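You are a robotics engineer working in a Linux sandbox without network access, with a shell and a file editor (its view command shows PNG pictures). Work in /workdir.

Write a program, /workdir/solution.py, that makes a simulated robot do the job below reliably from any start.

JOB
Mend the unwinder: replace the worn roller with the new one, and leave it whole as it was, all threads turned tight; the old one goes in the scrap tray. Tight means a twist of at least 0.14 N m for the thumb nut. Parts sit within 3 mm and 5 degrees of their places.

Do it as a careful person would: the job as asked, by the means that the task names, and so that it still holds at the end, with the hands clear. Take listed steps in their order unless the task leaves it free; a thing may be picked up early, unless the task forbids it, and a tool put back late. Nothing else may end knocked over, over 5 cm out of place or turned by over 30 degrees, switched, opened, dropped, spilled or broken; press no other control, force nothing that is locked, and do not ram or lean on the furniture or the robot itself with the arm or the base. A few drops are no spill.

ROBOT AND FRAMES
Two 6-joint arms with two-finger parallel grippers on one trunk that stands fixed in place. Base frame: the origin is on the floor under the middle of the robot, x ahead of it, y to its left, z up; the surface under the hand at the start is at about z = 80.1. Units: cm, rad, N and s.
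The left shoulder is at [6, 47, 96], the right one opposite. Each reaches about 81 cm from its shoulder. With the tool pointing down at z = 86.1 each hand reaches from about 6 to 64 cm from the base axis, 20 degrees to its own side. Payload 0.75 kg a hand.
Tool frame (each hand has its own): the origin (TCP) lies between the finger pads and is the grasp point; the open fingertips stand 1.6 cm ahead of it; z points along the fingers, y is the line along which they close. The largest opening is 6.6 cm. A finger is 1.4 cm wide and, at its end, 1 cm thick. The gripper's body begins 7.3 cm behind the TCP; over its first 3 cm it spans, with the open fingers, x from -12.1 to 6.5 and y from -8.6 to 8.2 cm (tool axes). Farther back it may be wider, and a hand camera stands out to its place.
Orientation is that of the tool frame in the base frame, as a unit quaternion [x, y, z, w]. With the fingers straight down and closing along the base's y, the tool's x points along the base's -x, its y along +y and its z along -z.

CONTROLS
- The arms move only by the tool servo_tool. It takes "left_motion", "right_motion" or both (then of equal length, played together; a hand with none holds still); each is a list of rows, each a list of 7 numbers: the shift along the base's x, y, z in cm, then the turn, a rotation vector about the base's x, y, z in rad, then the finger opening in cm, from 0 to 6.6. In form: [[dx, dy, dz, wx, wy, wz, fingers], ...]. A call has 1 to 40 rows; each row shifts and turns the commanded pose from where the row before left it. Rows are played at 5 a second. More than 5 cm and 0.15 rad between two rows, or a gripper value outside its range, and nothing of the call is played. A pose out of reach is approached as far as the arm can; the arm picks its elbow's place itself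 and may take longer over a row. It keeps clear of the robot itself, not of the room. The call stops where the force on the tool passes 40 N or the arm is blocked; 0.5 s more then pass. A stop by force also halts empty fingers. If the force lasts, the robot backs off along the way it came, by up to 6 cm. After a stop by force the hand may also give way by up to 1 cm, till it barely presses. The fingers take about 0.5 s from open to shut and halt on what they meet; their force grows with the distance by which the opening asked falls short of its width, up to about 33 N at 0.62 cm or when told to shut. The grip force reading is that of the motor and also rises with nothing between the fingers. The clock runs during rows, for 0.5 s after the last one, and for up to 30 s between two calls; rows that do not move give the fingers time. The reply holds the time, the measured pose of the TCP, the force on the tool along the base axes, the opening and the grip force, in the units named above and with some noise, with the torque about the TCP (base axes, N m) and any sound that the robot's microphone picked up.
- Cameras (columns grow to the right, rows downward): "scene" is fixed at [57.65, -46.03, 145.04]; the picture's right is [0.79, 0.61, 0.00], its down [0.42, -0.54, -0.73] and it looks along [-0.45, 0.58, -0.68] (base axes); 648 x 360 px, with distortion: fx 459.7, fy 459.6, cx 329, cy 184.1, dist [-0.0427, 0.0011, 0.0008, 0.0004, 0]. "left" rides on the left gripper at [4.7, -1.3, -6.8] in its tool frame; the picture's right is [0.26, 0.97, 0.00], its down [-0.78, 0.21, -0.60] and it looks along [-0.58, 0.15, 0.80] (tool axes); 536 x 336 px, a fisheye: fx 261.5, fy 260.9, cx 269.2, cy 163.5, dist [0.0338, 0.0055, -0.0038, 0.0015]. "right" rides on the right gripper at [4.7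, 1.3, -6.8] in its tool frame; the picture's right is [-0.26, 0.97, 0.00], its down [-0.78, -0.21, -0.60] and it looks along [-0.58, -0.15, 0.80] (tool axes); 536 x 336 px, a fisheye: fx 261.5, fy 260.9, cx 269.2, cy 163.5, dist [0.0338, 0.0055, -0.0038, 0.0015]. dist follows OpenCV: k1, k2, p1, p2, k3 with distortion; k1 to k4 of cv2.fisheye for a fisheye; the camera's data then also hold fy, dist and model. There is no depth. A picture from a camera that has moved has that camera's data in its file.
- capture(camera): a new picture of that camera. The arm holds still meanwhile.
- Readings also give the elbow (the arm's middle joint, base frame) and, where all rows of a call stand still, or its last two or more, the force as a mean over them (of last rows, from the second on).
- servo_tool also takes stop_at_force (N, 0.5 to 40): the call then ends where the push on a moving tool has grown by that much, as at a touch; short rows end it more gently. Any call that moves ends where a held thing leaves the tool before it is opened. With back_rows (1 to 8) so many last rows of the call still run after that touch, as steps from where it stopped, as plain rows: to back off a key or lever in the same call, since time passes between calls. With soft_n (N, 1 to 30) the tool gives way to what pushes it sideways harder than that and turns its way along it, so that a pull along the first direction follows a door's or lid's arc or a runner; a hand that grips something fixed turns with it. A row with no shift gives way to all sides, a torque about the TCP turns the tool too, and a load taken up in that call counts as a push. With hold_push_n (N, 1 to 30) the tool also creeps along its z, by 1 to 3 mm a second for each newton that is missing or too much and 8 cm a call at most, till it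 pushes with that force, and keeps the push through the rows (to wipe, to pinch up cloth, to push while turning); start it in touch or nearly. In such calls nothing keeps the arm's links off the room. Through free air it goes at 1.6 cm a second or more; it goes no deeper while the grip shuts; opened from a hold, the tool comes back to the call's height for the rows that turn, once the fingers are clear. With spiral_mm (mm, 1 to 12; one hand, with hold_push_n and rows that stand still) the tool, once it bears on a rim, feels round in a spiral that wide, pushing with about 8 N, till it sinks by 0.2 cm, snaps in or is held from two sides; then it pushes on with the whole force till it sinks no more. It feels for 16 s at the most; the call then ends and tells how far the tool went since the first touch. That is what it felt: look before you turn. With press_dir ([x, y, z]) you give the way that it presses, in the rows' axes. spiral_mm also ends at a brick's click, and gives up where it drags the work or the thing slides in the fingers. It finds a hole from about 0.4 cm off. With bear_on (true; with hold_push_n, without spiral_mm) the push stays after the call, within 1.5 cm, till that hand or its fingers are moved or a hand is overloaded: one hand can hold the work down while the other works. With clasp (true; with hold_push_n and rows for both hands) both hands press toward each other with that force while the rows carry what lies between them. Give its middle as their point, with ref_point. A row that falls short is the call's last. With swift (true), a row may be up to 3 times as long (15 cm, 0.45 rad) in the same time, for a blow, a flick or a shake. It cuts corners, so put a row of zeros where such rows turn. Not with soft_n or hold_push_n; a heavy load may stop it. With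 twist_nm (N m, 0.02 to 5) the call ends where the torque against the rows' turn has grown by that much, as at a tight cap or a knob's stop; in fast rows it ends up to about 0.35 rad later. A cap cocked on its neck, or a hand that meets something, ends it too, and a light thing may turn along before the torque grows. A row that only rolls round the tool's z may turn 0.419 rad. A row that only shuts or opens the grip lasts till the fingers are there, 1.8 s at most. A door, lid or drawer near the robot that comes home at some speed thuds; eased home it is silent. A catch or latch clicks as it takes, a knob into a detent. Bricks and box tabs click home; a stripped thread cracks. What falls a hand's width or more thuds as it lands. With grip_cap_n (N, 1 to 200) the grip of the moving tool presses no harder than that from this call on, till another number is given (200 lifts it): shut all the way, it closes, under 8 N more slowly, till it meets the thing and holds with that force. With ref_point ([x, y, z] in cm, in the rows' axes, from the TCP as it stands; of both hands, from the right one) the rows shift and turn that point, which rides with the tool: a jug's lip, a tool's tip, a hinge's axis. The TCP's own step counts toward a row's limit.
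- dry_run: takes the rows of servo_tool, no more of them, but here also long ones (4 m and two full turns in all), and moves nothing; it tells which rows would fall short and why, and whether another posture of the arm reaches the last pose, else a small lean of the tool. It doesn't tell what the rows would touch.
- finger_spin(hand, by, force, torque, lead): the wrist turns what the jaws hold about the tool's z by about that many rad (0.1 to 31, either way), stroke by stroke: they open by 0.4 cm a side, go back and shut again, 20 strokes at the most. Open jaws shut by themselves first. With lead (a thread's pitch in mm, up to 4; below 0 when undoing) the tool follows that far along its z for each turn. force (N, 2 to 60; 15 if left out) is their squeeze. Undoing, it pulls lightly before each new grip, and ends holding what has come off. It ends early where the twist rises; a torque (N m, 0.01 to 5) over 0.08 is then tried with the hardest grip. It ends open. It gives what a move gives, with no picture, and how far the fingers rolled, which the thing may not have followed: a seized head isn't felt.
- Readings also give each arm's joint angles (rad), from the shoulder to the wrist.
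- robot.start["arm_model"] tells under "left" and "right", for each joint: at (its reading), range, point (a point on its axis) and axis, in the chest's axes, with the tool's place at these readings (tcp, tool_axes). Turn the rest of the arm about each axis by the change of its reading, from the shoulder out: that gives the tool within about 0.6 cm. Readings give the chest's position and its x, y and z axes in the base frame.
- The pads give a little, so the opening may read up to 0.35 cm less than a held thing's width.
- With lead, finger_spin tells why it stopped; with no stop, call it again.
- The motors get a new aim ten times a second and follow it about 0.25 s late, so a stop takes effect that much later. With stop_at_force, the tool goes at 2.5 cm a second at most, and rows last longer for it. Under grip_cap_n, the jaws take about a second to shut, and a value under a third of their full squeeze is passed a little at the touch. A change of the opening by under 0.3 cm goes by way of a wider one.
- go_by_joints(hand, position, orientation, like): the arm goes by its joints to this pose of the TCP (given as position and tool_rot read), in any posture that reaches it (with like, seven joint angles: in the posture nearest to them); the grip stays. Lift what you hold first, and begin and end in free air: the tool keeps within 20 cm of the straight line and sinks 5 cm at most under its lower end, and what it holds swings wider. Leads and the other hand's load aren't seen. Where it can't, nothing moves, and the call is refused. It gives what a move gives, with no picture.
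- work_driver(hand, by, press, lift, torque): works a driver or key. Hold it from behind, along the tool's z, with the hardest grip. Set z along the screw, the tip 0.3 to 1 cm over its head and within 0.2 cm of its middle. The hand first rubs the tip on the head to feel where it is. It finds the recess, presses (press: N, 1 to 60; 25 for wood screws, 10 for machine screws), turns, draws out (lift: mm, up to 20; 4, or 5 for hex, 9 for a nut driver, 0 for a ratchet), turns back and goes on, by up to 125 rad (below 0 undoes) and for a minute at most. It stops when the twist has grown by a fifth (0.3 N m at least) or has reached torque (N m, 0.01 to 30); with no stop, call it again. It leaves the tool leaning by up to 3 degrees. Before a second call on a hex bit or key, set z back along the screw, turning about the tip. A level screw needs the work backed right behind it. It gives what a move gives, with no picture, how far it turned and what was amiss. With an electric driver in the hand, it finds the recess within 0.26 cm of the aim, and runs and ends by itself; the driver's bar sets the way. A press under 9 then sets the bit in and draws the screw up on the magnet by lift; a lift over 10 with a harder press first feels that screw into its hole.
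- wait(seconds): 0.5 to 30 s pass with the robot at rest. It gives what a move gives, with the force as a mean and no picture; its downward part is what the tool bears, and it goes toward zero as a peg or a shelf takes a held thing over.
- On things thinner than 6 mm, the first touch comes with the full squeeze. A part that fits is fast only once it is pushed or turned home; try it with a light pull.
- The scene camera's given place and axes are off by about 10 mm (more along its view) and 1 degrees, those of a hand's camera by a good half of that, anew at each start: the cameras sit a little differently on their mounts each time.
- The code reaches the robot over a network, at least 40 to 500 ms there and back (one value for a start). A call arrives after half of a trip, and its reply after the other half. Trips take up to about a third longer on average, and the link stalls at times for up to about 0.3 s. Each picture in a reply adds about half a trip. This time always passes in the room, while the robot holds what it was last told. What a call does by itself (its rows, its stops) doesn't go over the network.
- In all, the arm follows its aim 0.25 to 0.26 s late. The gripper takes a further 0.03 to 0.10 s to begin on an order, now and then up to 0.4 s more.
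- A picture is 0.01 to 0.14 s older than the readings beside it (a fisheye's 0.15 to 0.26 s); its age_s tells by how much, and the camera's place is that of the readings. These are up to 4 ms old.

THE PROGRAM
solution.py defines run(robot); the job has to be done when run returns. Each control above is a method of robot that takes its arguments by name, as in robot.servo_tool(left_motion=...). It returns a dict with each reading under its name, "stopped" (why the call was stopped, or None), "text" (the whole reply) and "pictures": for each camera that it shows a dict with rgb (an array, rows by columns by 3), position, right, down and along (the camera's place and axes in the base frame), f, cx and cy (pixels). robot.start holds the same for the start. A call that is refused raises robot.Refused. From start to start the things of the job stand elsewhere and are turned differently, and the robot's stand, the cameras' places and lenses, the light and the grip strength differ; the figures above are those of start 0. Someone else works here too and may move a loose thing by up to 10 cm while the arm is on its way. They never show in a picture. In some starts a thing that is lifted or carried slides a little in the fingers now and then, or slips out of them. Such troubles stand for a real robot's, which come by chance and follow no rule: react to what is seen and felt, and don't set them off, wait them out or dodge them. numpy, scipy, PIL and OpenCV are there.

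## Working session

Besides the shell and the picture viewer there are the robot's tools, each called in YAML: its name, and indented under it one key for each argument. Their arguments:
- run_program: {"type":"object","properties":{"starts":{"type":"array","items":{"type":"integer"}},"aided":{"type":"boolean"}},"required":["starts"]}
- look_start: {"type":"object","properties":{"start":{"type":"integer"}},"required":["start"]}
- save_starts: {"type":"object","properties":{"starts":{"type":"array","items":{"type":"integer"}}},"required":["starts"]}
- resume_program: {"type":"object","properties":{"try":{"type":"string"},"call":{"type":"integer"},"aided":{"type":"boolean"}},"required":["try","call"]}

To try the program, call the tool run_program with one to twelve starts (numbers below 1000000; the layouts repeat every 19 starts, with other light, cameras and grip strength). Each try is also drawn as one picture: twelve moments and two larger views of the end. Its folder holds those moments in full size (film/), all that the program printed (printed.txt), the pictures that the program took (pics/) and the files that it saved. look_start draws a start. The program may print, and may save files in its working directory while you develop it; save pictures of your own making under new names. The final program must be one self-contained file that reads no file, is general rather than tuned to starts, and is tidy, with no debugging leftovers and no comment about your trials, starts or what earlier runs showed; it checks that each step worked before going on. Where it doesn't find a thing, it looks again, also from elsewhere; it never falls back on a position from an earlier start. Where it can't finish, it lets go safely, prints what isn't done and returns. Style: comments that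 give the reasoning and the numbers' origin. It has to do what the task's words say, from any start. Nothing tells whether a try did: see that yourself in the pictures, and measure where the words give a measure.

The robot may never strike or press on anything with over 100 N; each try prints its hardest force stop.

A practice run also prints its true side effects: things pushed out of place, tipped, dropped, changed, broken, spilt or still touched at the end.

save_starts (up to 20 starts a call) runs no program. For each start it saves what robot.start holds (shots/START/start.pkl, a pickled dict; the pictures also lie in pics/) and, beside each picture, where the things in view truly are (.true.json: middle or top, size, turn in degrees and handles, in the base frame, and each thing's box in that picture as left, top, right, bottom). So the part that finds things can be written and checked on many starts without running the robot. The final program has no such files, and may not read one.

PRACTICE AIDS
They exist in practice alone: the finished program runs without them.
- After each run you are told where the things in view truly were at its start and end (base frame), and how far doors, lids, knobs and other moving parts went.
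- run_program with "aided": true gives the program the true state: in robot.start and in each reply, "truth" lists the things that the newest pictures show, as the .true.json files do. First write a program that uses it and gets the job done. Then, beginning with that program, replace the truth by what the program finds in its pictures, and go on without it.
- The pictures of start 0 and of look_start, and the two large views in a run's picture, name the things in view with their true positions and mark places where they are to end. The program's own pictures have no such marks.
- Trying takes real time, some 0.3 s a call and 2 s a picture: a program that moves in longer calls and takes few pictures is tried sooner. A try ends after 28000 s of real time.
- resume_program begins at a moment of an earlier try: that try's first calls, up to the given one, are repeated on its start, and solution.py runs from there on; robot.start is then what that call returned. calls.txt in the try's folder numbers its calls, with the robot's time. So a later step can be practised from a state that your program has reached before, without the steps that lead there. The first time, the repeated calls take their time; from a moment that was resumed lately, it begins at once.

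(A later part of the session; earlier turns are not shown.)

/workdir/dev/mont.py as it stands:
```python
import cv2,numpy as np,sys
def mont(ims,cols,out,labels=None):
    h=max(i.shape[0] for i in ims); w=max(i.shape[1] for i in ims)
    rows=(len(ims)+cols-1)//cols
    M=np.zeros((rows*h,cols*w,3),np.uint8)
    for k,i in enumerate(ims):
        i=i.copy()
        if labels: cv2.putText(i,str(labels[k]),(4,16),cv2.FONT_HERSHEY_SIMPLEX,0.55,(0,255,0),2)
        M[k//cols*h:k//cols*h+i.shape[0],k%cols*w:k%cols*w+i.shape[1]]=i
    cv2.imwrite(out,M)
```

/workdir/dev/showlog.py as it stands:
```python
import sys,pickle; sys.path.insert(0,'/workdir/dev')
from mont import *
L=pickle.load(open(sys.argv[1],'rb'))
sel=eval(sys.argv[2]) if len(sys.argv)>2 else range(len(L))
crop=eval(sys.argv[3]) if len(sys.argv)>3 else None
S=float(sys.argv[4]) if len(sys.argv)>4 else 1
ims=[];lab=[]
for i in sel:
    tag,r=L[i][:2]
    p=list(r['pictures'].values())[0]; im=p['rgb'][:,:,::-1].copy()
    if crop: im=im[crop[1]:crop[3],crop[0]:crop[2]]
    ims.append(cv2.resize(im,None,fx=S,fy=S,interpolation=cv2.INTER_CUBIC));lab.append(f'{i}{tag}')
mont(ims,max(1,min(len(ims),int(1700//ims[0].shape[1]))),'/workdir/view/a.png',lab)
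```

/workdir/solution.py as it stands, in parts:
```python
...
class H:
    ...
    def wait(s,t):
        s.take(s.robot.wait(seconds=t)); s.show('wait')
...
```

View /workdir/view/a.png

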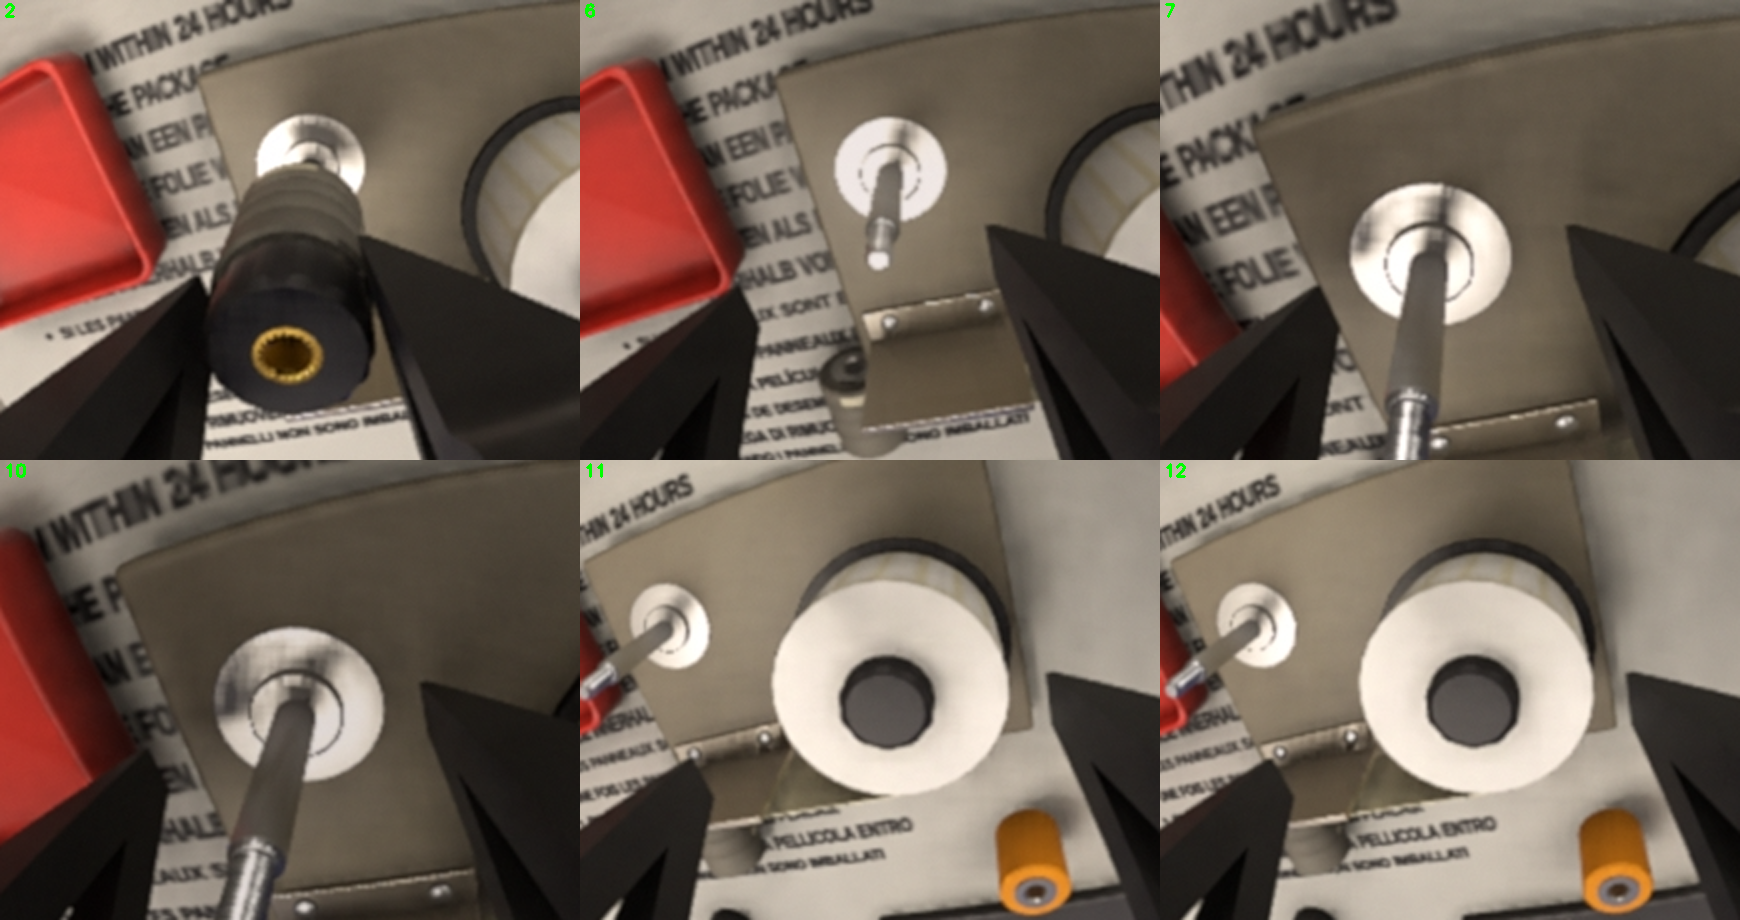

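```bash
cd /workdir; mkdir -p parts; cat > parts/motion.py <<'E'
import numpy as np
import cv2
from scipy import ndimage
from scipy.spatial.transform import Rotation

UP = np.array([0.0, 0.0, 1.0])
TABLE = 80.0            # height of the bench top, cm
OPEN = 6.6              # widest finger opening, cm


class Trouble(Exception):
    """A step could not be done, or its check failed."""


# ---------------------------------------------------------------------------
# Poses: 4 x 4 matrices, lengths in cm
# ---------------------------------------------------------------------------

def rot(vector):
    return cv2.Rodrigues(np.asarray(vector, float))[0]


def rotvec(matrix):
    return Rotation.from_matrix(matrix[:3, :3]).as_rotvec()


def pose(rotation=np.eye(3), place=(0, 0, 0)):
    T = np.eye(4)
    T[:3, :3], T[:3, 3] = rotation, place
    return T


def inv(T):
    return pose(T[:3, :3].T, -T[:3, :3].T @ T[:3, 3])


def apply(T, points):
    return np.asarray(points, float) @ T[:3, :3].T + T[:3, 3]


def shifted(T, by):
    return pose(T[:3, :3], T[:3, 3] + by)


def difference(A, B):
    """Shift and turn (base axes) that take pose A to pose B."""
    return np.r_[B[:3, 3] - A[:3, 3], rotvec(B[:3, :3] @ A[:3, :3].T)]


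def stepped(T, step):
    return pose(rot(step[3:]) @ T[:3, :3], T[:3, 3] + step[:3])


def tool_pose(place, yaw=0.0, lean=0.0):
    """Fingers down and closing level; lean swings the tips out toward the heading yaw."""
    return pose(rot(yaw * UP) @ rot([0, -lean, 0]) @ np.diag([-1.0, 1.0, -1.0]), place)


def unit(v):
    return v / np.linalg.norm(v)


def wrap(angle):
    return (angle + np.pi) % (2 * np.pi) - np.pi


# ---------------------------------------------------------------------------
# One arm, in the coordinates of its own readings
# ---------------------------------------------------------------------------

class Arm:
    """Moves one arm and makes up for the friction of its soft joints.

    A joint only moves once its command leads it by a certain angle, and stops
    that far short.  So each path is worked out joint by joint, each joint's
    command is led the way that joint has to go, and at the end the lead is
    taken back, which leaves the joints at rest in the middle of their dead band.
    """

    JOINTS = [0, 1, 3, 4, 5, 6]     # the third of the seven listed joints is fixed

    def __init__(self, robot, side):
        self.robot, self.side = robot, side
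        model = robot.start["arm_model"][side]
        chest = pose(np.array(robot.start["chest axes"]).T, robot.start["chest position"])
        self.q0 = np.array(model["at"])[self.JOINTS]
        self.limits = np.array(model["range"])[self.JOINTS]
        self.points = apply(chest, np.array(model["point"])[self.JOINTS])
        self.axes = np.array([unit(chest[:3, :3] @ model["axis"][j]) for j in self.JOINTS])
        axes = Rotation.from_matrix(np.array(model["tool_axes"]).T).as_matrix()
        self.tool0 = chest @ pose(axes, model["tcp"])
        self.shoulder = self.points[1]
        self.fingers = OPEN
        self.slack = np.zeros(6)        # by how much each command leads its joint
        self.read(robot.start)

    def read(self, reply):
        side = self.side
        self.reply = reply
        self.T = pose(Rotation.from_quat(reply[side + "_tool_rot"]).as_matrix(), reply[side + "_position"])
        self.q = self.solve(self.T, np.array(reply[side + "_joint angles"])[self.JOINTS])[0]
        self.opening = reply[side + "_opening"]

    def forward(self, q):
        """Tool pose and Jacobian at the joint angles q."""
        T, axes, points = np.eye(4), [], []
        for axis, point, turn in zip(self.axes, self.points, q - self.q0):
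            axes.append(T[:3, :3] @ axis)
            points.append(apply(T, point))
            R = rot(axis * turn)
            T = T @ pose(R, point - R @ point)
        T = T @ self.tool0
        return T, np.vstack([np.cross(axes, T[:3, 3] - np.array(points)).T, np.transpose(axes)])

    def solve(self, T, q):
        """Joint angles near q for the pose T, and whether they reach it."""
        weight = np.array([1, 1, 1, 20, 20, 20.0])      # 20 cm from the wrist to the TCP
        for _ in range(40):
            now, jacobian = self.forward(q)
            error = difference(now, T) * weight
            if np.abs(error).max() < 1e-3:
                return q, True
            jacobian = jacobian * weight[:, None]
            step = np.linalg.solve(jacobian.T @ jacobian + 0.3 * np.eye(6), jacobian.T @ error)
            q = q + step * min(1.0, 0.4 / np.abs(step).max())
        return q, np.abs(error).max() < 0.05

    def dead_band(self, T):
        """Half the gap between a joint's resting places from either side, in rad.

        The shoulder's friction grows with its load, that is with the reach."""
        reach = np.linalg.norm((T[:3, 3] - 20 * T[:3, 2] - self.shoulder)[:2])
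        return np.radians([0.14, 0.0235 * reach, 0.42, 0.15, 0.24, 0.15])

    def send(self, rows, **options):
        """Plays rows in calls of at most 40; tells why they were stopped, if they were."""
        for first in range(0, len(rows), 40):
            part = [[round(float(v), 5) for v in row] for row in rows[first:first + 40]]
            self.read(self.robot.servo_tool(**{self.side + "_motion": part}, **options))
            if self.reply["stopped"]:
                self.slack = np.zeros(6)        # a stop resets the command to the reading
                return self.reply["stopped"]
        return None

    def follow(self, goals, step=1.5, fingers=None, relax=True, **options):
        """Goes through the poses on straight lines, step cm a row."""
        if fingers is not None:
            self.fingers = fingers
        path, last = [], self.T
        for goal in goals:
            d = difference(last, goal)
            count = int(np.ceil(max(np.linalg.norm(d[:3]) / step, np.linalg.norm(d[3:]) / 0.1, 1e-6)))
            path += [stepped(last, d * (i + 1) / count) for i in range(count)]
            last = goal
        q, slack = self.q, self.slack
        commands = [self.forward(q + slack)[0]]
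        for T in path:
            ahead, reached = self.solve(T, q)
            if not reached:
                raise Trouble("the %s arm can't reach %s" % (self.side, T[:3, 3].round(1)))
            band = self.dead_band(T)
            # A joint that has to go 0.04 degrees (0.4 mm at the hand) gets its whole lead.
            slack = np.clip(slack + 2 * band * (ahead - q) / np.radians(0.04), -band, band)
            if len(commands) == 1:
                commands.append(self.forward(q + slack)[0])
            commands.append(self.forward(ahead + slack)[0])
            q = ahead
        commands += [commands[-1]] * 3          # the arm trails its command by about 0.5 s
        if relax:
            commands.append(self.forward(q)[0])
        rows = []
        for A, B in zip(commands, commands[1:]):
            d = difference(A, B)
            count = int(np.ceil(max(np.linalg.norm(d[:3]) / 4.5, np.linalg.norm(d[3:]) / 0.14, 1e-6)))
            rows += [list(d / count) + [self.fingers]] * count
        stopped = self.send(rows, **options)
        if not stopped:
            self.slack = np.zeros(6) if relax else slack
        return stopped
E
cat > dev/devhead.py <<'E'

import pickle, time
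np.set_printoptions(precision=2,suppress=True,linewidth=200)
LOG=[]; OUT=open('out.txt','w')
def say(*a):
    print(*a,file=OUT,flush=True)
def truth(r,name):
    for t in r.get('truth',[]):
        if t['name']==name and 'centre' in t: return t
def cap(arm,tag,cam=None):
    r=arm.robot.capture(camera=cam or arm.side)
    LOG.append((tag,r,arm.side,arm.T.copy(),arm.opening,arm.q.copy())); return r
def dump(): pickle.dump(LOG,open('log.pkl','wb'))
E
cat parts/motion.py dev/devhead.py > solution.py; cat >> solution.py <<'E'
def run(robot):
    rng=np.random.default_rng(1)
    A={s:Arm(robot,s) for s in ('left','right')}
    S=np.array(truth(robot.start,'thumb nut')['centre']); S[2]=0
    for s,sg in (('left',1),('right',-1)):
        A[s].follow([tool_pose([28,sg*30,104])],step=3)
    for s,sg in (('left',1),('right',-1)):
        a=A[s]
        d=S-a.shoulder; az=np.arctan2(d[1],d[0]); 
        def go(T,**k):
            st=a.follow([T],**k); e=difference(T,a.T)
            say(s,'d',difference(T0,T)[:3],'err',e[:3],np.degrees(e[3:]),st or '')
        for k,(off,yaw,lean,f) in enumerate([((-3,3,98),0,0,6.6),((0,0,93),az,0,6.6),((0,0,91),az+1,0,4),((0,0,91),az-1,0,3),((0,0,93),az-2,0,2),((0,0,93),az+2,0,1),((0,0,92),az,0,0),((0,0,90),az,0.35,6.6),((0,0,91),az+0.3,0.55,6.6),((0,3,95),az,0.2,6.6),((0,0,90),az,0,6.6)]):
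            T=tool_pose(S+off,yaw,lean); T0=a.T
            if np.linalg.norm(T[:3,3]-20*T[:3,2]-a.shoulder)>59: continue
            go(T,fingers=f,step=2); cap(a,f'{s}{k}')
        C=tool_pose(S+[0,0,92],az,0.3 if np.hypot(d[0],d[1])>55 else 0)
        for i in range(6):
            T=shifted(C,rng.uniform(-1,1,3)*(1 if i<2 else 0.25))
            for k in range(2):
                T0=a.T; go(T)
        for i in range(4):
            T=shifted(C,[0,0,-0.3*i]); T0=a.T; go(T)
        a.read(robot.wait(seconds=5)); say('wait',difference(T,a.T)[:3])
        a.follow([shifted(a.T,[0,0,1]),tool_pose([28,sg*30,104])],step=3)
    dump()
E
```

```text
(no output)
```

run_program:
  starts: [0,9,25,30]
  aided: true

```text
start 0: the program ran to its end; ended at 189 s after 82 calls; force stops 0; side effects: none; picture: runs/008_start0/film.png
truly, at the start (base frame, cm): new roller middle [42.0, 6.6, 82.0], turned -75.0 degrees; thumb nut middle [29.2, -3.3, 86.8], turned -90.0 degrees; worn roller middle [29.2, -3.3, 84.0], turned -90.0 degrees; scrap tray top [27.3, -14.3, 80.4], turned 93.0 degrees; unwinder middle [31.0, 1.5, 83.7], turned -90.0 degrees; read button middle [48.2, -0.2, 81.4], slid to -0.0 (shut 0.0, open 0.4); scrap tray middle [27.3, -14.3, 81.2], turned 93.0 degrees; reagent reservoir middle [52.0, -13.5, 81.5], turned -94.0 degrees; well plate lid middle [52.0, 33.8, 81.7], turned -93.0 degrees; six-well plate middle [52.0, 33.8, 81.0], turned -93.0 degrees; shaker power switch middle [67.4, 1.8, 86.1], turned to 0.0 degrees (shut 0.0, open 60.0); lab beaker middle [69.5, 11.5, 84.7], turned -90.0 degrees; barcode label middle [66.9, 17.6, 80.6], turned 1.0 degrees; wash bottle middle [63.5, -17.4, 90.5], turned 110.0 degrees;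 shaker speed dial middle [67.4, -9.6, 86.1], turned to 0.0 degrees (shut 0.0, open 300.0); twelve-well plate middle [66.8, 24.0, 81.0], turned -89.0 degrees
truly, at the end (base frame, cm): new roller middle [42.0, 6.6, 82.0], turned -75.0 degrees; thumb nut middle [29.2, -3.3, 86.8], turned -90.0 degrees; worn roller middle [29.2, -3.3, 84.0], turned -90.0 degrees; scrap tray top [27.3, -14.3, 80.4], turned 93.0 degrees; scrap tray middle [27.3, -14.3, 81.2], turned 93.0 degrees; well plate lid middle [52.0, 33.8, 81.7], turned -93.0 degrees; six-well plate middle [52.0, 33.8, 81.0], turned -93.0 degrees; unwinder middle [31.0, 1.5, 83.7], turned -90.0 degrees; labeller power switch middle [52.8, 44.9, 83.9], turned to 60.0 degrees (shut 0.0, open 60.0); reagent reservoir middle [52.0, -13.5, 81.5], turned -94.0 degrees; wash bottle middle [63.5, -17.4, 90.5], turned 110.0 degrees; read button middle [48.2, -0.2, 81.4], slid to -0.0 (shut 0.0, open 0.4)
truly, parts that move: read button slides from 0 (shut) to 4 (open) mm: -0 at the start, -0 to -0 on the way, -0 at the end; shaker power switch turns from 0 (shut) to 60 (open) degrees: 0 at the start, 0 to 0 on the way, 0 at the end; shaker speed dial turns from 0 (shut) to 300 (open) degrees: 0 at the start, 0 to 0 on the way, 0 at the end; labeller power switch turns from 0 (shut) to 60 (open) degrees: 60 at the start, 60 to 60 on the way, 60 at the end

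start 9: the program ran to its end; ended at 203 s after 80 calls; force stops 0; side effects: none; picture: runs/008_start9/film.png
truly, at the start (base frame, cm): new roller middle [25.1, -11.2, 82.0], turned -16.0 degrees; thumb nut middle [29.2, 1.7, 86.8], turned -90.0 degrees; worn roller middle [29.2, 1.7, 84.0], turned -90.0 degrees; scrap tray top [38.0, -9.0, 80.4], turned -90.0 degrees; unwinder middle [31.0, 6.5, 83.7], turned -90.0 degrees; scrap tray middle [38.0, -9.0, 81.2], turned -90.0 degrees; read button middle [48.2, 4.8, 81.4], slid to -0.0 (shut 0.0, open 0.4); reagent reservoir middle [52.0, -8.5, 81.5], turned -94.0 degrees; wash bottle middle [63.5, -12.4, 90.5], turned 110.0 degrees; well plate lid middle [52.0, 38.8, 81.7], turned -93.0 degrees; six-well plate middle [52.0, 38.8, 81.0], turned -93.0 degrees; shaker power switch middle [67.4, 6.8, 86.1], turned to 0.0 degrees (shut 0.0, open 60.0); lab beaker middle [69.5, 16.5, 84.7], turned -90.0 degrees; twelve-well plate middle [66.8, 29.0, 81.0], turned -89.0 degrees
truly, at the end (base frame, cm): new roller middle [25.1, -11.2, 82.0], turned -16.0 degrees; thumb nut middle [29.2, 1.7, 86.8], turned -90.0 degrees; worn roller middle [29.2, 1.7, 84.0], turned -90.0 degrees; scrap tray top [38.0, -9.0, 80.4], turned -90.0 degrees; unwinder middle [31.0, 6.5, 83.7], turned -90.0 degrees; scrap tray middle [38.0, -9.0, 81.2], turned -90.0 degrees; well plate lid middle [52.0, 38.8, 81.7], turned -93.0 degrees; six-well plate middle [52.0, 38.8, 81.0], turned -93.0 degrees; read button middle [48.2, 4.8, 81.4], slid to -0.0 (shut 0.0, open 0.4); reagent reservoir middle [52.0, -8.5, 81.5], turned -94.0 degrees; wash bottle middle [63.5, -12.4, 90.5], turned 110.0 degrees
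truly, parts that move: read button slides from 0 (shut) to 4 (open) mm: -0 at the start, -0 to -0 on the way, -0 at the end; shaker power switch turns from 0 (shut) to 60 (open) degrees: 0 at the start, 0 to 0 on the way, 0 at the end; shaker speed dial turns from 0 (shut) to 300 (open) degrees: 0 at the start, 0 to 0 on the way, 0 at the end; labeller power switch turns from 0 (shut) to 60 (open) degrees: 60 at the start, 60 to 60 on the way, 60 at the end

start 25: the program ran to its end; ended at 176 s after 80 calls; force stops 0; side effects: none; picture: runs/008_start25/film.png
truly, at the start (base frame, cm): new roller middle [31.8, -12.7, 82.0], turned -130.0 degrees; thumb nut middle [34.2, 1.7, 86.8], turned -90.0 degrees; worn roller middle [34.2, 1.7, 84.0], turned -90.0 degrees; scrap tray top [43.0, -9.0, 80.4], turned -90.0 degrees; unwinder middle [36.0, 6.5, 83.7], turned -90.0 degrees; read button middle [53.2, 4.8, 81.4], slid to -0.0 (shut 0.0, open 0.4); scrap tray middle [43.0, -9.0, 81.2], turned -90.0 degrees; reagent reservoir middle [57.0, -8.5, 81.5], turned -94.0 degrees; well plate lid middle [57.0, 38.8, 81.7], turned -93.0 degrees; six-well plate middle [57.0, 38.8, 81.0], turned -93.0 degrees; wash bottle middle [68.5, -12.4, 90.5], turned 110.0 degrees
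truly, at the end (base frame, cm): new roller middle [31.8, -12.7, 82.0], turned -130.0 degrees; thumb nut middle [34.2, 1.7, 86.8], turned -90.0 degrees; worn roller middle [34.2, 1.7, 84.0], turned -90.0 degrees; scrap tray top [43.0, -9.0, 80.4], turned -90.0 degrees; unwinder middle [36.0, 6.5, 83.7], turned -90.0 degrees; scrap tray middle [43.0, -9.0, 81.2], turned -90.0 degrees; reagent reservoir middle [57.0, -8.5, 81.5], turned -94.0 degrees
truly, parts that move: read button slides from 0 (shut) to 4 (open) mm: -0 at the start, -0 to -0 on the way, -0 at the end; labeller power switch turns from 0 (shut) to 60 (open) degrees: 60 at the start, 60 to 60 on the way, 60 at the end; shaker power switch turns from 0 (shut) to 60 (open) degrees: 0 at the start, 0 to 0 on the way, 0 at the end; shaker speed dial turns from 0 (shut) to 300 (open) degrees: 0 at the start, 0 to 0 on the way, 0 at the end

start 30: the program ran to its end; ended at 165 s after 80 calls; force stops 0; side effects: none; picture: runs/008_start30/film.png
truly, at the start (base frame, cm): new roller middle [23.1, -6.3, 82.0], turned 100.0 degrees; thumb nut middle [29.2, 1.7, 86.8], turned -90.0 degrees; worn roller middle [29.2, 1.7, 84.0], turned -90.0 degrees; scrap tray top [33.7, -9.5, 80.4], turned 71.0 degrees; unwinder middle [31.0, 6.5, 83.7], turned -90.0 degrees; scrap tray middle [33.7, -9.5, 81.2], turned 71.0 degrees; read button middle [48.2, 4.8, 81.4], slid to -0.0 (shut 0.0, open 0.4); reagent reservoir middle [52.0, -8.5, 81.5], turned -94.0 degrees; wash bottle middle [63.5, -12.4, 90.5], turned 110.0 degrees; shaker power switch middle [67.4, 6.8, 86.1], turned to 0.0 degrees (shut 0.0, open 60.0)
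truly, at the end (base frame, cm): new roller middle [23.1, -6.3, 82.0], turned 100.0 degrees; thumb nut middle [29.2, 1.7, 86.8], turned -90.0 degrees; worn roller middle [29.2, 1.7, 84.0], turned -90.0 degrees; scrap tray top [33.7, -9.5, 80.4], turned 71.0 degrees; unwinder middle [31.0, 6.5, 83.7], turned -90.0 degrees; scrap tray middle [33.7, -9.5, 81.2], turned 71.0 degrees; well plate lid middle [52.0, 38.8, 81.7], turned -93.0 degrees; six-well plate middle [52.0, 38.8, 81.0], turned -93.0 degrees; read button middle [48.2, 4.8, 81.4], slid to -0.0 (shut 0.0, open 0.4); reagent reservoir middle [52.0, -8.5, 81.5], turned -94.0 degrees; wash bottle middle [63.5, -12.4, 90.5], turned 110.0 degrees
truly, parts that move: read button slides from 0 (shut) to 4 (open) mm: -0 at the start, -0 to -0 on the way, -0 at the end; shaker power switch turns from 0 (shut) to 60 (open) degrees: 0 at the start, 0 to 0 on the way, 0 at the end; shaker speed dial turns from 0 (shut) to 300 (open) degrees: 0 at the start, 0 to 0 on the way, 0 at the end; labeller power switch turns from 0 (shut) to 60 (open) degrees: 60 at the start, 60 to 60 on the way, 60 at the end
```

```bash
cd /workdir; cat runs/008_start25/out.txt
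```

```text
left d [  3.27 -25.42  -6.19] err [-0.07  0.05 -0.76] [ 1.03  0.   -0.34] 
left d [ 3.07 -3.05 -4.24] err [-0.03  0.02 -0.06] [-0.12  1.9   0.21] 
left d [ 0.03 -0.02 -1.94] err [-0.13  0.14 -0.21] [ 1.83 -0.7  -0.22] 
left d [ 0.13 -0.14  0.21] err [ 0.21 -0.08 -0.01] [1.28 3.12 0.15] 
left d [-0.21  0.08  2.01] err [-0.03 -0.15 -0.06] [-0.12  1.83  0.04] 
left d [0.03 0.15 0.06] err [-0.16  0.05  0.15] [ 2.14  1.7  71.3 ] 
left d [ 0.16 -0.05 -1.15] err [-0.08 -0.25  0.78] [ 4.35  2.17 -0.77] 
left d [ 0.08  0.25 -2.78] err [0.1  0.26 0.09] [-0.04  0.08  0.18] 
left d [-0.1  -0.26  0.91] err [ 0.04 -0.02  0.  ] [ 0.35 -0.84 -0.13] 
left d [-0.04  3.02  4.  ] err [-0.16  0.06  0.2 ] [-0.18  0.82  0.37] 
left d [ 0.16 -3.06 -5.2 ] err [-0.07  0.03 -0.24] [ 0.16  0.04 -0.04] 
left d [0.09 0.87 1.53] err [ 0.09  0.04 -0.06] [-0.06 -0.1  -0.04] 
left d [-0.09 -0.04  0.06] err [ 0.05 -0.1   0.19] [-0.06 -0.1  -0.2 ] 
left d [ 0.83 -1.18  0.37] err [ 0.02 -0.09 -0.32] [0.11 0.2  0.11] 
left d [-0.02  0.09  0.32] err [-0.02  0.08  0.09] [ 0.1  -0.06 -0.04] 
left d [-0.72  0.25  0.08] err [ 0.08 -0.04 -0.12] [-0.06 -0.1  -0.04] 
left d [-0.08  0.04  0.12] err [-0.1   0.04  0.06] [0.01 0.26 0.11] 
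left d [-0.3   0.14 -0.06] err [ 0.07 -0.02  0.18] [-0.01 -0.26 -0.04] 
left d [-0.07  0.02 -0.18] err [-0.05  0.03 -0.1 ] [0.01 0.26 0.11] 
left d [ 0.2  -0.02 -0.02] err [-0.   -0.12  0.32] [-0.21 -0.14  0.11] 
left d [ 0.    0.12 -0.32] err [-0.14  0.22 -0.32] [ 0.37  0.19 -0.2 ] 
left d [ 0.21 -0.54  0.37] err [ 0.05 -0.16  0.05] [-0.11 -0.2  -0.04] 
left d [-0.05  0.16 -0.05] err [ 0.09  0.09 -0.07] [-0.21 -0.14  0.11] 
left d [-0.07  0.09  0.12] err [ 0.04 -0.1   0.3 ] [-0.1   0.06 -0.2 ] 
left d [-0.04  0.1  -0.6 ] err [-0.1  -0.05 -0.19] [0.   0.   0.31] 
left d [ 0.1   0.05 -0.11] err [0.07 0.17 0.05] [ 0.37  0.19 -0.04] 
left d [-0.07 -0.17 -0.35] err [-0.05 -0.08 -0.29] [ 0.16  0.04 -0.3 ] 
wait [-0.04 -0.12 -0.19]
right d [  6.35  31.89 -11.21] err [-0.1  -0.16 -1.28] [-0.79  1.13 -0.17] 
right d [ 0.1   0.16 -0.72] err [-0.04  0.27  0.89] [0.7  1.59 0.12] 
right d [ 0.04 -0.27 -0.89] err [ 0.09 -0.21 -1.07] [-2.76  0.28 -0.21] 
right d [-0.09  0.21  3.07] err [0.1  0.1  0.31] [-1.45 -1.31  0.27] 
right d [-0.1  -0.1  -0.31] err [ 0.28 -0.03  0.3 ] [-3.03  0.63 70.73] 
right d [-0.28  0.03 -1.3 ] err [ 0.11 -0.01  0.6 ] [-4.37  2.77 -0.78] 
right d [-0.11  0.01 -2.6 ] err [-0.1  -0.15  0.49] [ 0.39 -0.49  0.21] 
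right d [0.1  0.15 0.51] err [-0.09  0.04 -0.08] [0.19 0.64 0.09] 
right d [0.09 2.96 4.08] err [ 0.24  0.21 -0.02] [-0.61 -0.56  0.2 ] 
right d [-0.24 -3.21 -4.98] err [-0.22 -0.1  -0.02] [-0.02  0.26 -0.32] 
right d [-0.37 -0.38  2.52] err [ 0.11 -0.03  0.15] [-0.16 -0.17  0.23] 
right d [-0.11  0.03 -0.15] err [-0.04 -0.   -0.24] [ 0.19  0.05 -0.17] 
right d [0.19 0.45 0.7 ] err [-0.03 -0.08  0.21] [-0.03 -0.1   0.05] 
right d [ 0.03  0.08 -0.21] err [0.12 0.04 0.03] [ 0.19  0.05 -0.17] 
right d [ 0.55  0.1  -0.97] err [-0.11  0.06 -0.01] [-0.14  0.21  0.44] 
right d [ 0.11 -0.06  0.01] err [-0.01  0.04 -0.02] [ 0.15 -0.09 -0.35] 
right d [-0.33 -0.32  0.23] err [ 0.03 -0.03 -0.05] [-0.13 -0.16  0.03] 
right d [-0.03  0.03  0.05] err [-0.08  0.01  0.12] [0.1  0.1  0.19] 
right d [ 0.2  -0.03 -0.29] err [ 0.02 -0.17 -0.11] [ 0.08 -0.02 -0.09] 
right d [-0.02  0.17  0.11] err [0.   0.1  0.09] [-0.31  0.15  0.  ] 
right d [0.13 0.15 0.06] err [-0.06  0.06 -0.06] [ 0.39 -0.12 -0.02] 
right d [ 0.06 -0.06  0.06] err [ 0.06  0.   -0.13] [-0.4   0.1  -0.01] 
right d [-0.2  -0.06 -0.08] err [-0.05 -0.08  0.08] [0.17 0.01 0.08] 
right d [ 0.05  0.08 -0.38] err [0.02 0.04 0.06] [0.17 0.01 0.08] 
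right d [-0.02 -0.04 -0.36] err [ 0.07 -0.11 -0.09] [-0.42 -0.03 -0.29] 
right d [-0.07  0.11 -0.21] err [-0.11  0.05 -0.12] [0.17 0.01 0.08] 
wait [-0.09  0.01 -0.14]
```

```bash
cd /workdir
python3 dev/showlog.py runs/008_start25/log.pkl "[0,1,2,3,6,7,8,9,10,11,16,18]"
```

```text
(no output)
```

View /workdir/view/a.png

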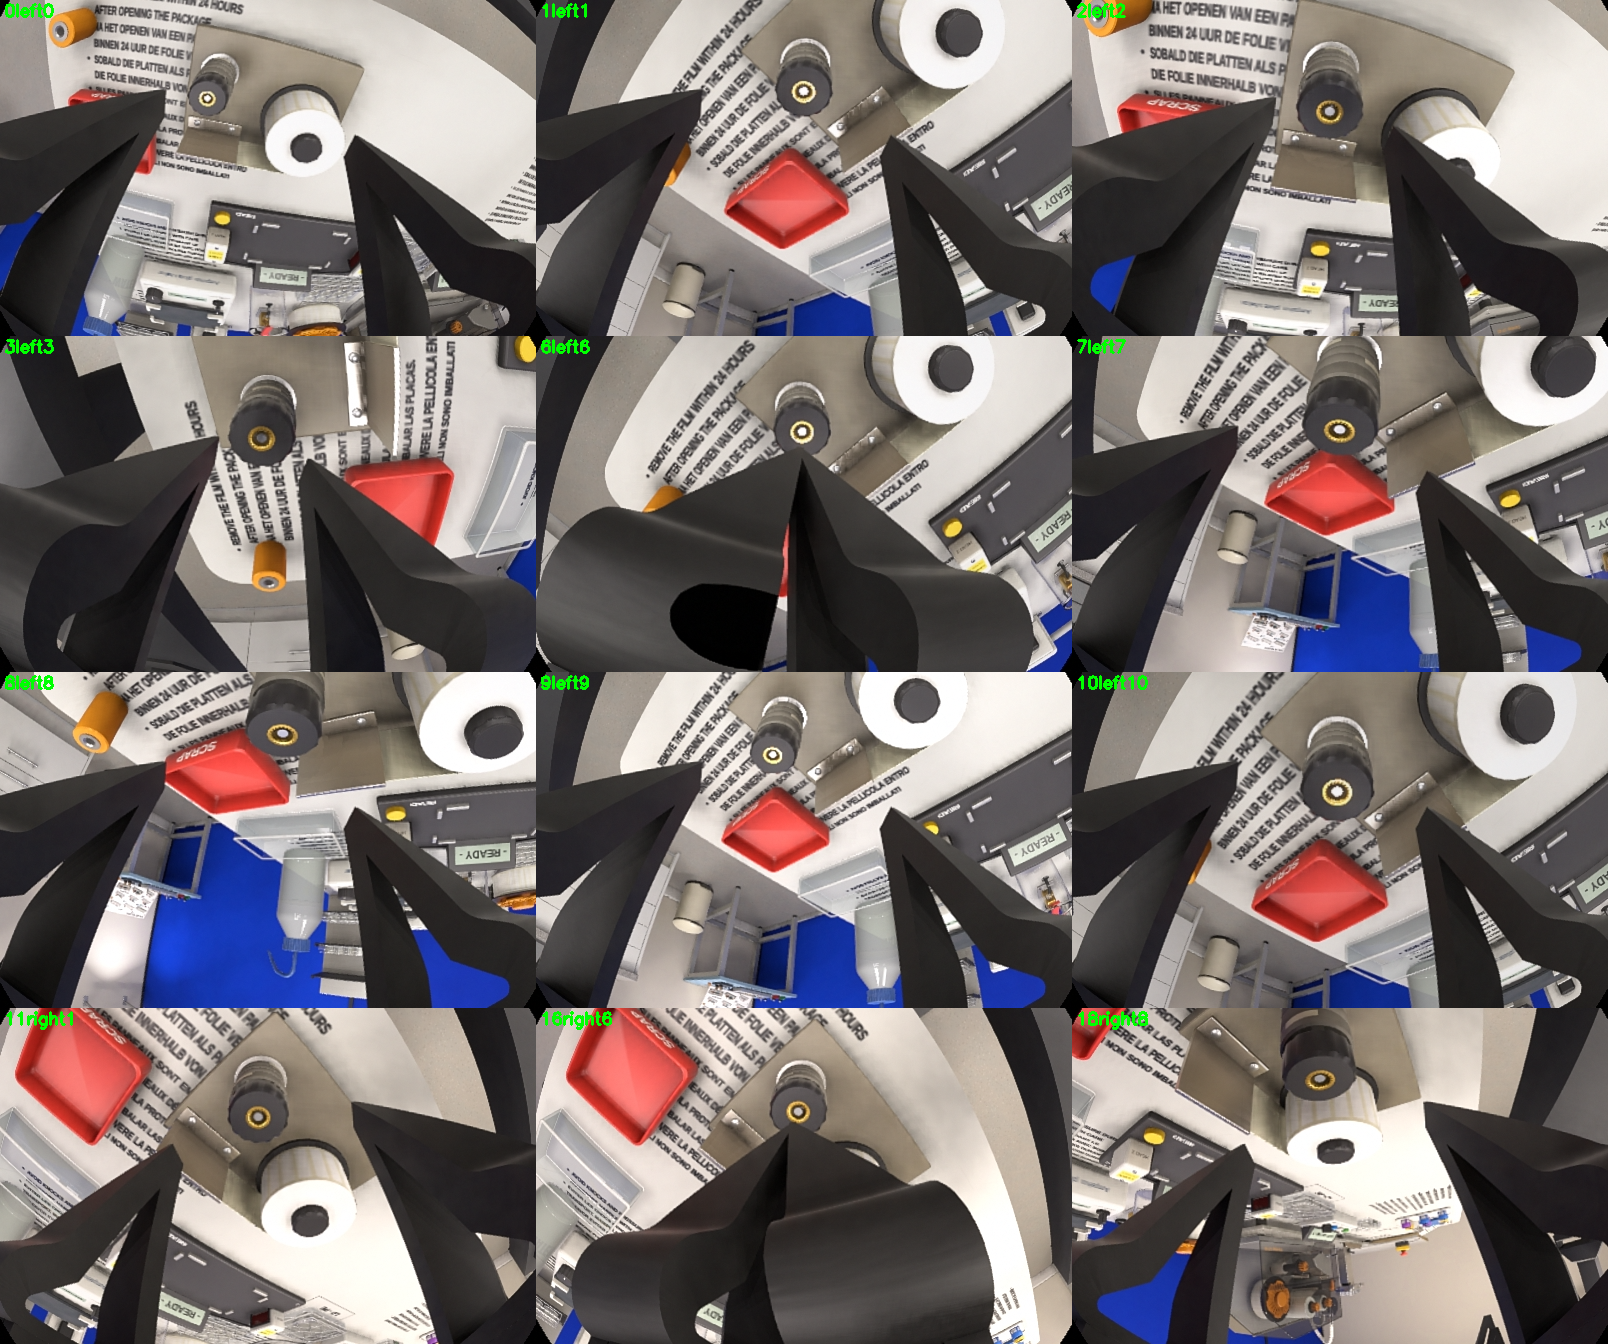

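```bash
cd /workdir; python3 - <<'E'
import sys,pickle; sys.path.insert(0,'dev')
from mont import *; from cam import *
L=pickle.load(open('runs/008_start25/log.pkl','rb'))
ims=[]
for side in ('left','right'):
    P=[l for l in L if l[2]==side and l[4]>6.5]
    st=np.array([l[1]['pictures'][side]['rgb'] for l in P]).astype(float)
    im=(255*(st.mean(0)/255)**0.6).astype(np.uint8)[:,:,::-1]
    ims.append(cv2.resize(im[60:336,60:480],None,fx=2.2,fy=2.2,interpolation=cv2.INTER_CUBIC))
    p=P[0][1]['pictures'][side]; T=P[0][3]
    print(side,(np.array(p['position'])-T[:3,3])@T[:3,:3], axes(p)@T[:3,:3], p['f'],p['cx'],p['cy'])
mont(ims,2,'view/a.png')
for s in range(0,19,4):
    d=pickle.load(open(f'shots/{s}/start.pkl','rb'))
    from scipy.spatial.transform import Rotation as Rot
    for side in ('left','right'):
        p=d['pictures'][side]; R=Rot.from_quat(d[side+'_tool_rot']).as_matrix()
        print(s,side,((p['position']-np.array(d[side+'_position']))@R).round(2),(axes(p)@R)[2].round(3),p['f'],p['cx'],p['cy'],p['rgb'].shape)
E
```

```text
left [ 4.78206385 -1.27538192 -6.86380844] [[ 0.25550507  0.96682285  0.00101521]
 [-0.77501368  0.20544141 -0.59754103]
 [-0.57785601  0.15186248  0.80183196]] 261.5 269.2 163.5
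right [ 4.76581356  1.25584769 -6.80520886] [[-2.53264148e-01  9.67394484e-01  7.63593702e-04]
 [-7.76305058e-01 -2.02859855e-01 -5.96775549e-01]
 [-5.77179414e-01 -1.51808597e-01  8.02294412e-01]] 261.5 269.2 163.5
0 left [ 4.81 -1.3  -6.9 ] [-0.577  0.154  0.802] 261.5 269.2 163.5 (336, 536, 3)
0 right [ 4.75  1.25 -6.83] [-0.577 -0.152  0.802] 261.5 269.2 163.5 (336, 536, 3)
4 left [ 4.73 -1.26 -6.88] [-0.579  0.152  0.801] 261.5 269.2 163.5 (336, 536, 3)
4 right [ 4.74  1.27 -6.81] [-0.577 -0.153  0.802] 261.5 269.2 163.5 (336, 536, 3)
8 left [ 4.78 -1.26 -6.84] [-0.577  0.153  0.802] 261.5 269.2 163.5 (336, 536, 3)
8 right [ 4.75  1.28 -6.81] [-0.579 -0.153  0.801] 261.5 269.2 163.5 (336, 536, 3)
12 left [ 4.71 -1.24 -6.88] [-0.578  0.153  0.801] 261.5 269.2 163.5 (336, 536, 3)
12 right [ 4.72  1.24 -6.83] [-0.577 -0.154  0.803] 261.5 269.2 163.5 (336, 536, 3)
16 left [ 4.76 -1.22 -6.9 ] [-0.576  0.153  0.803] 261.5 269.2 163.5 (336, 536, 3)
16 right [ 4.72  1.27 -6.81] [-0.575 -0.154  0.804] 261.5 269.2 163.5 (336, 536, 3)
```

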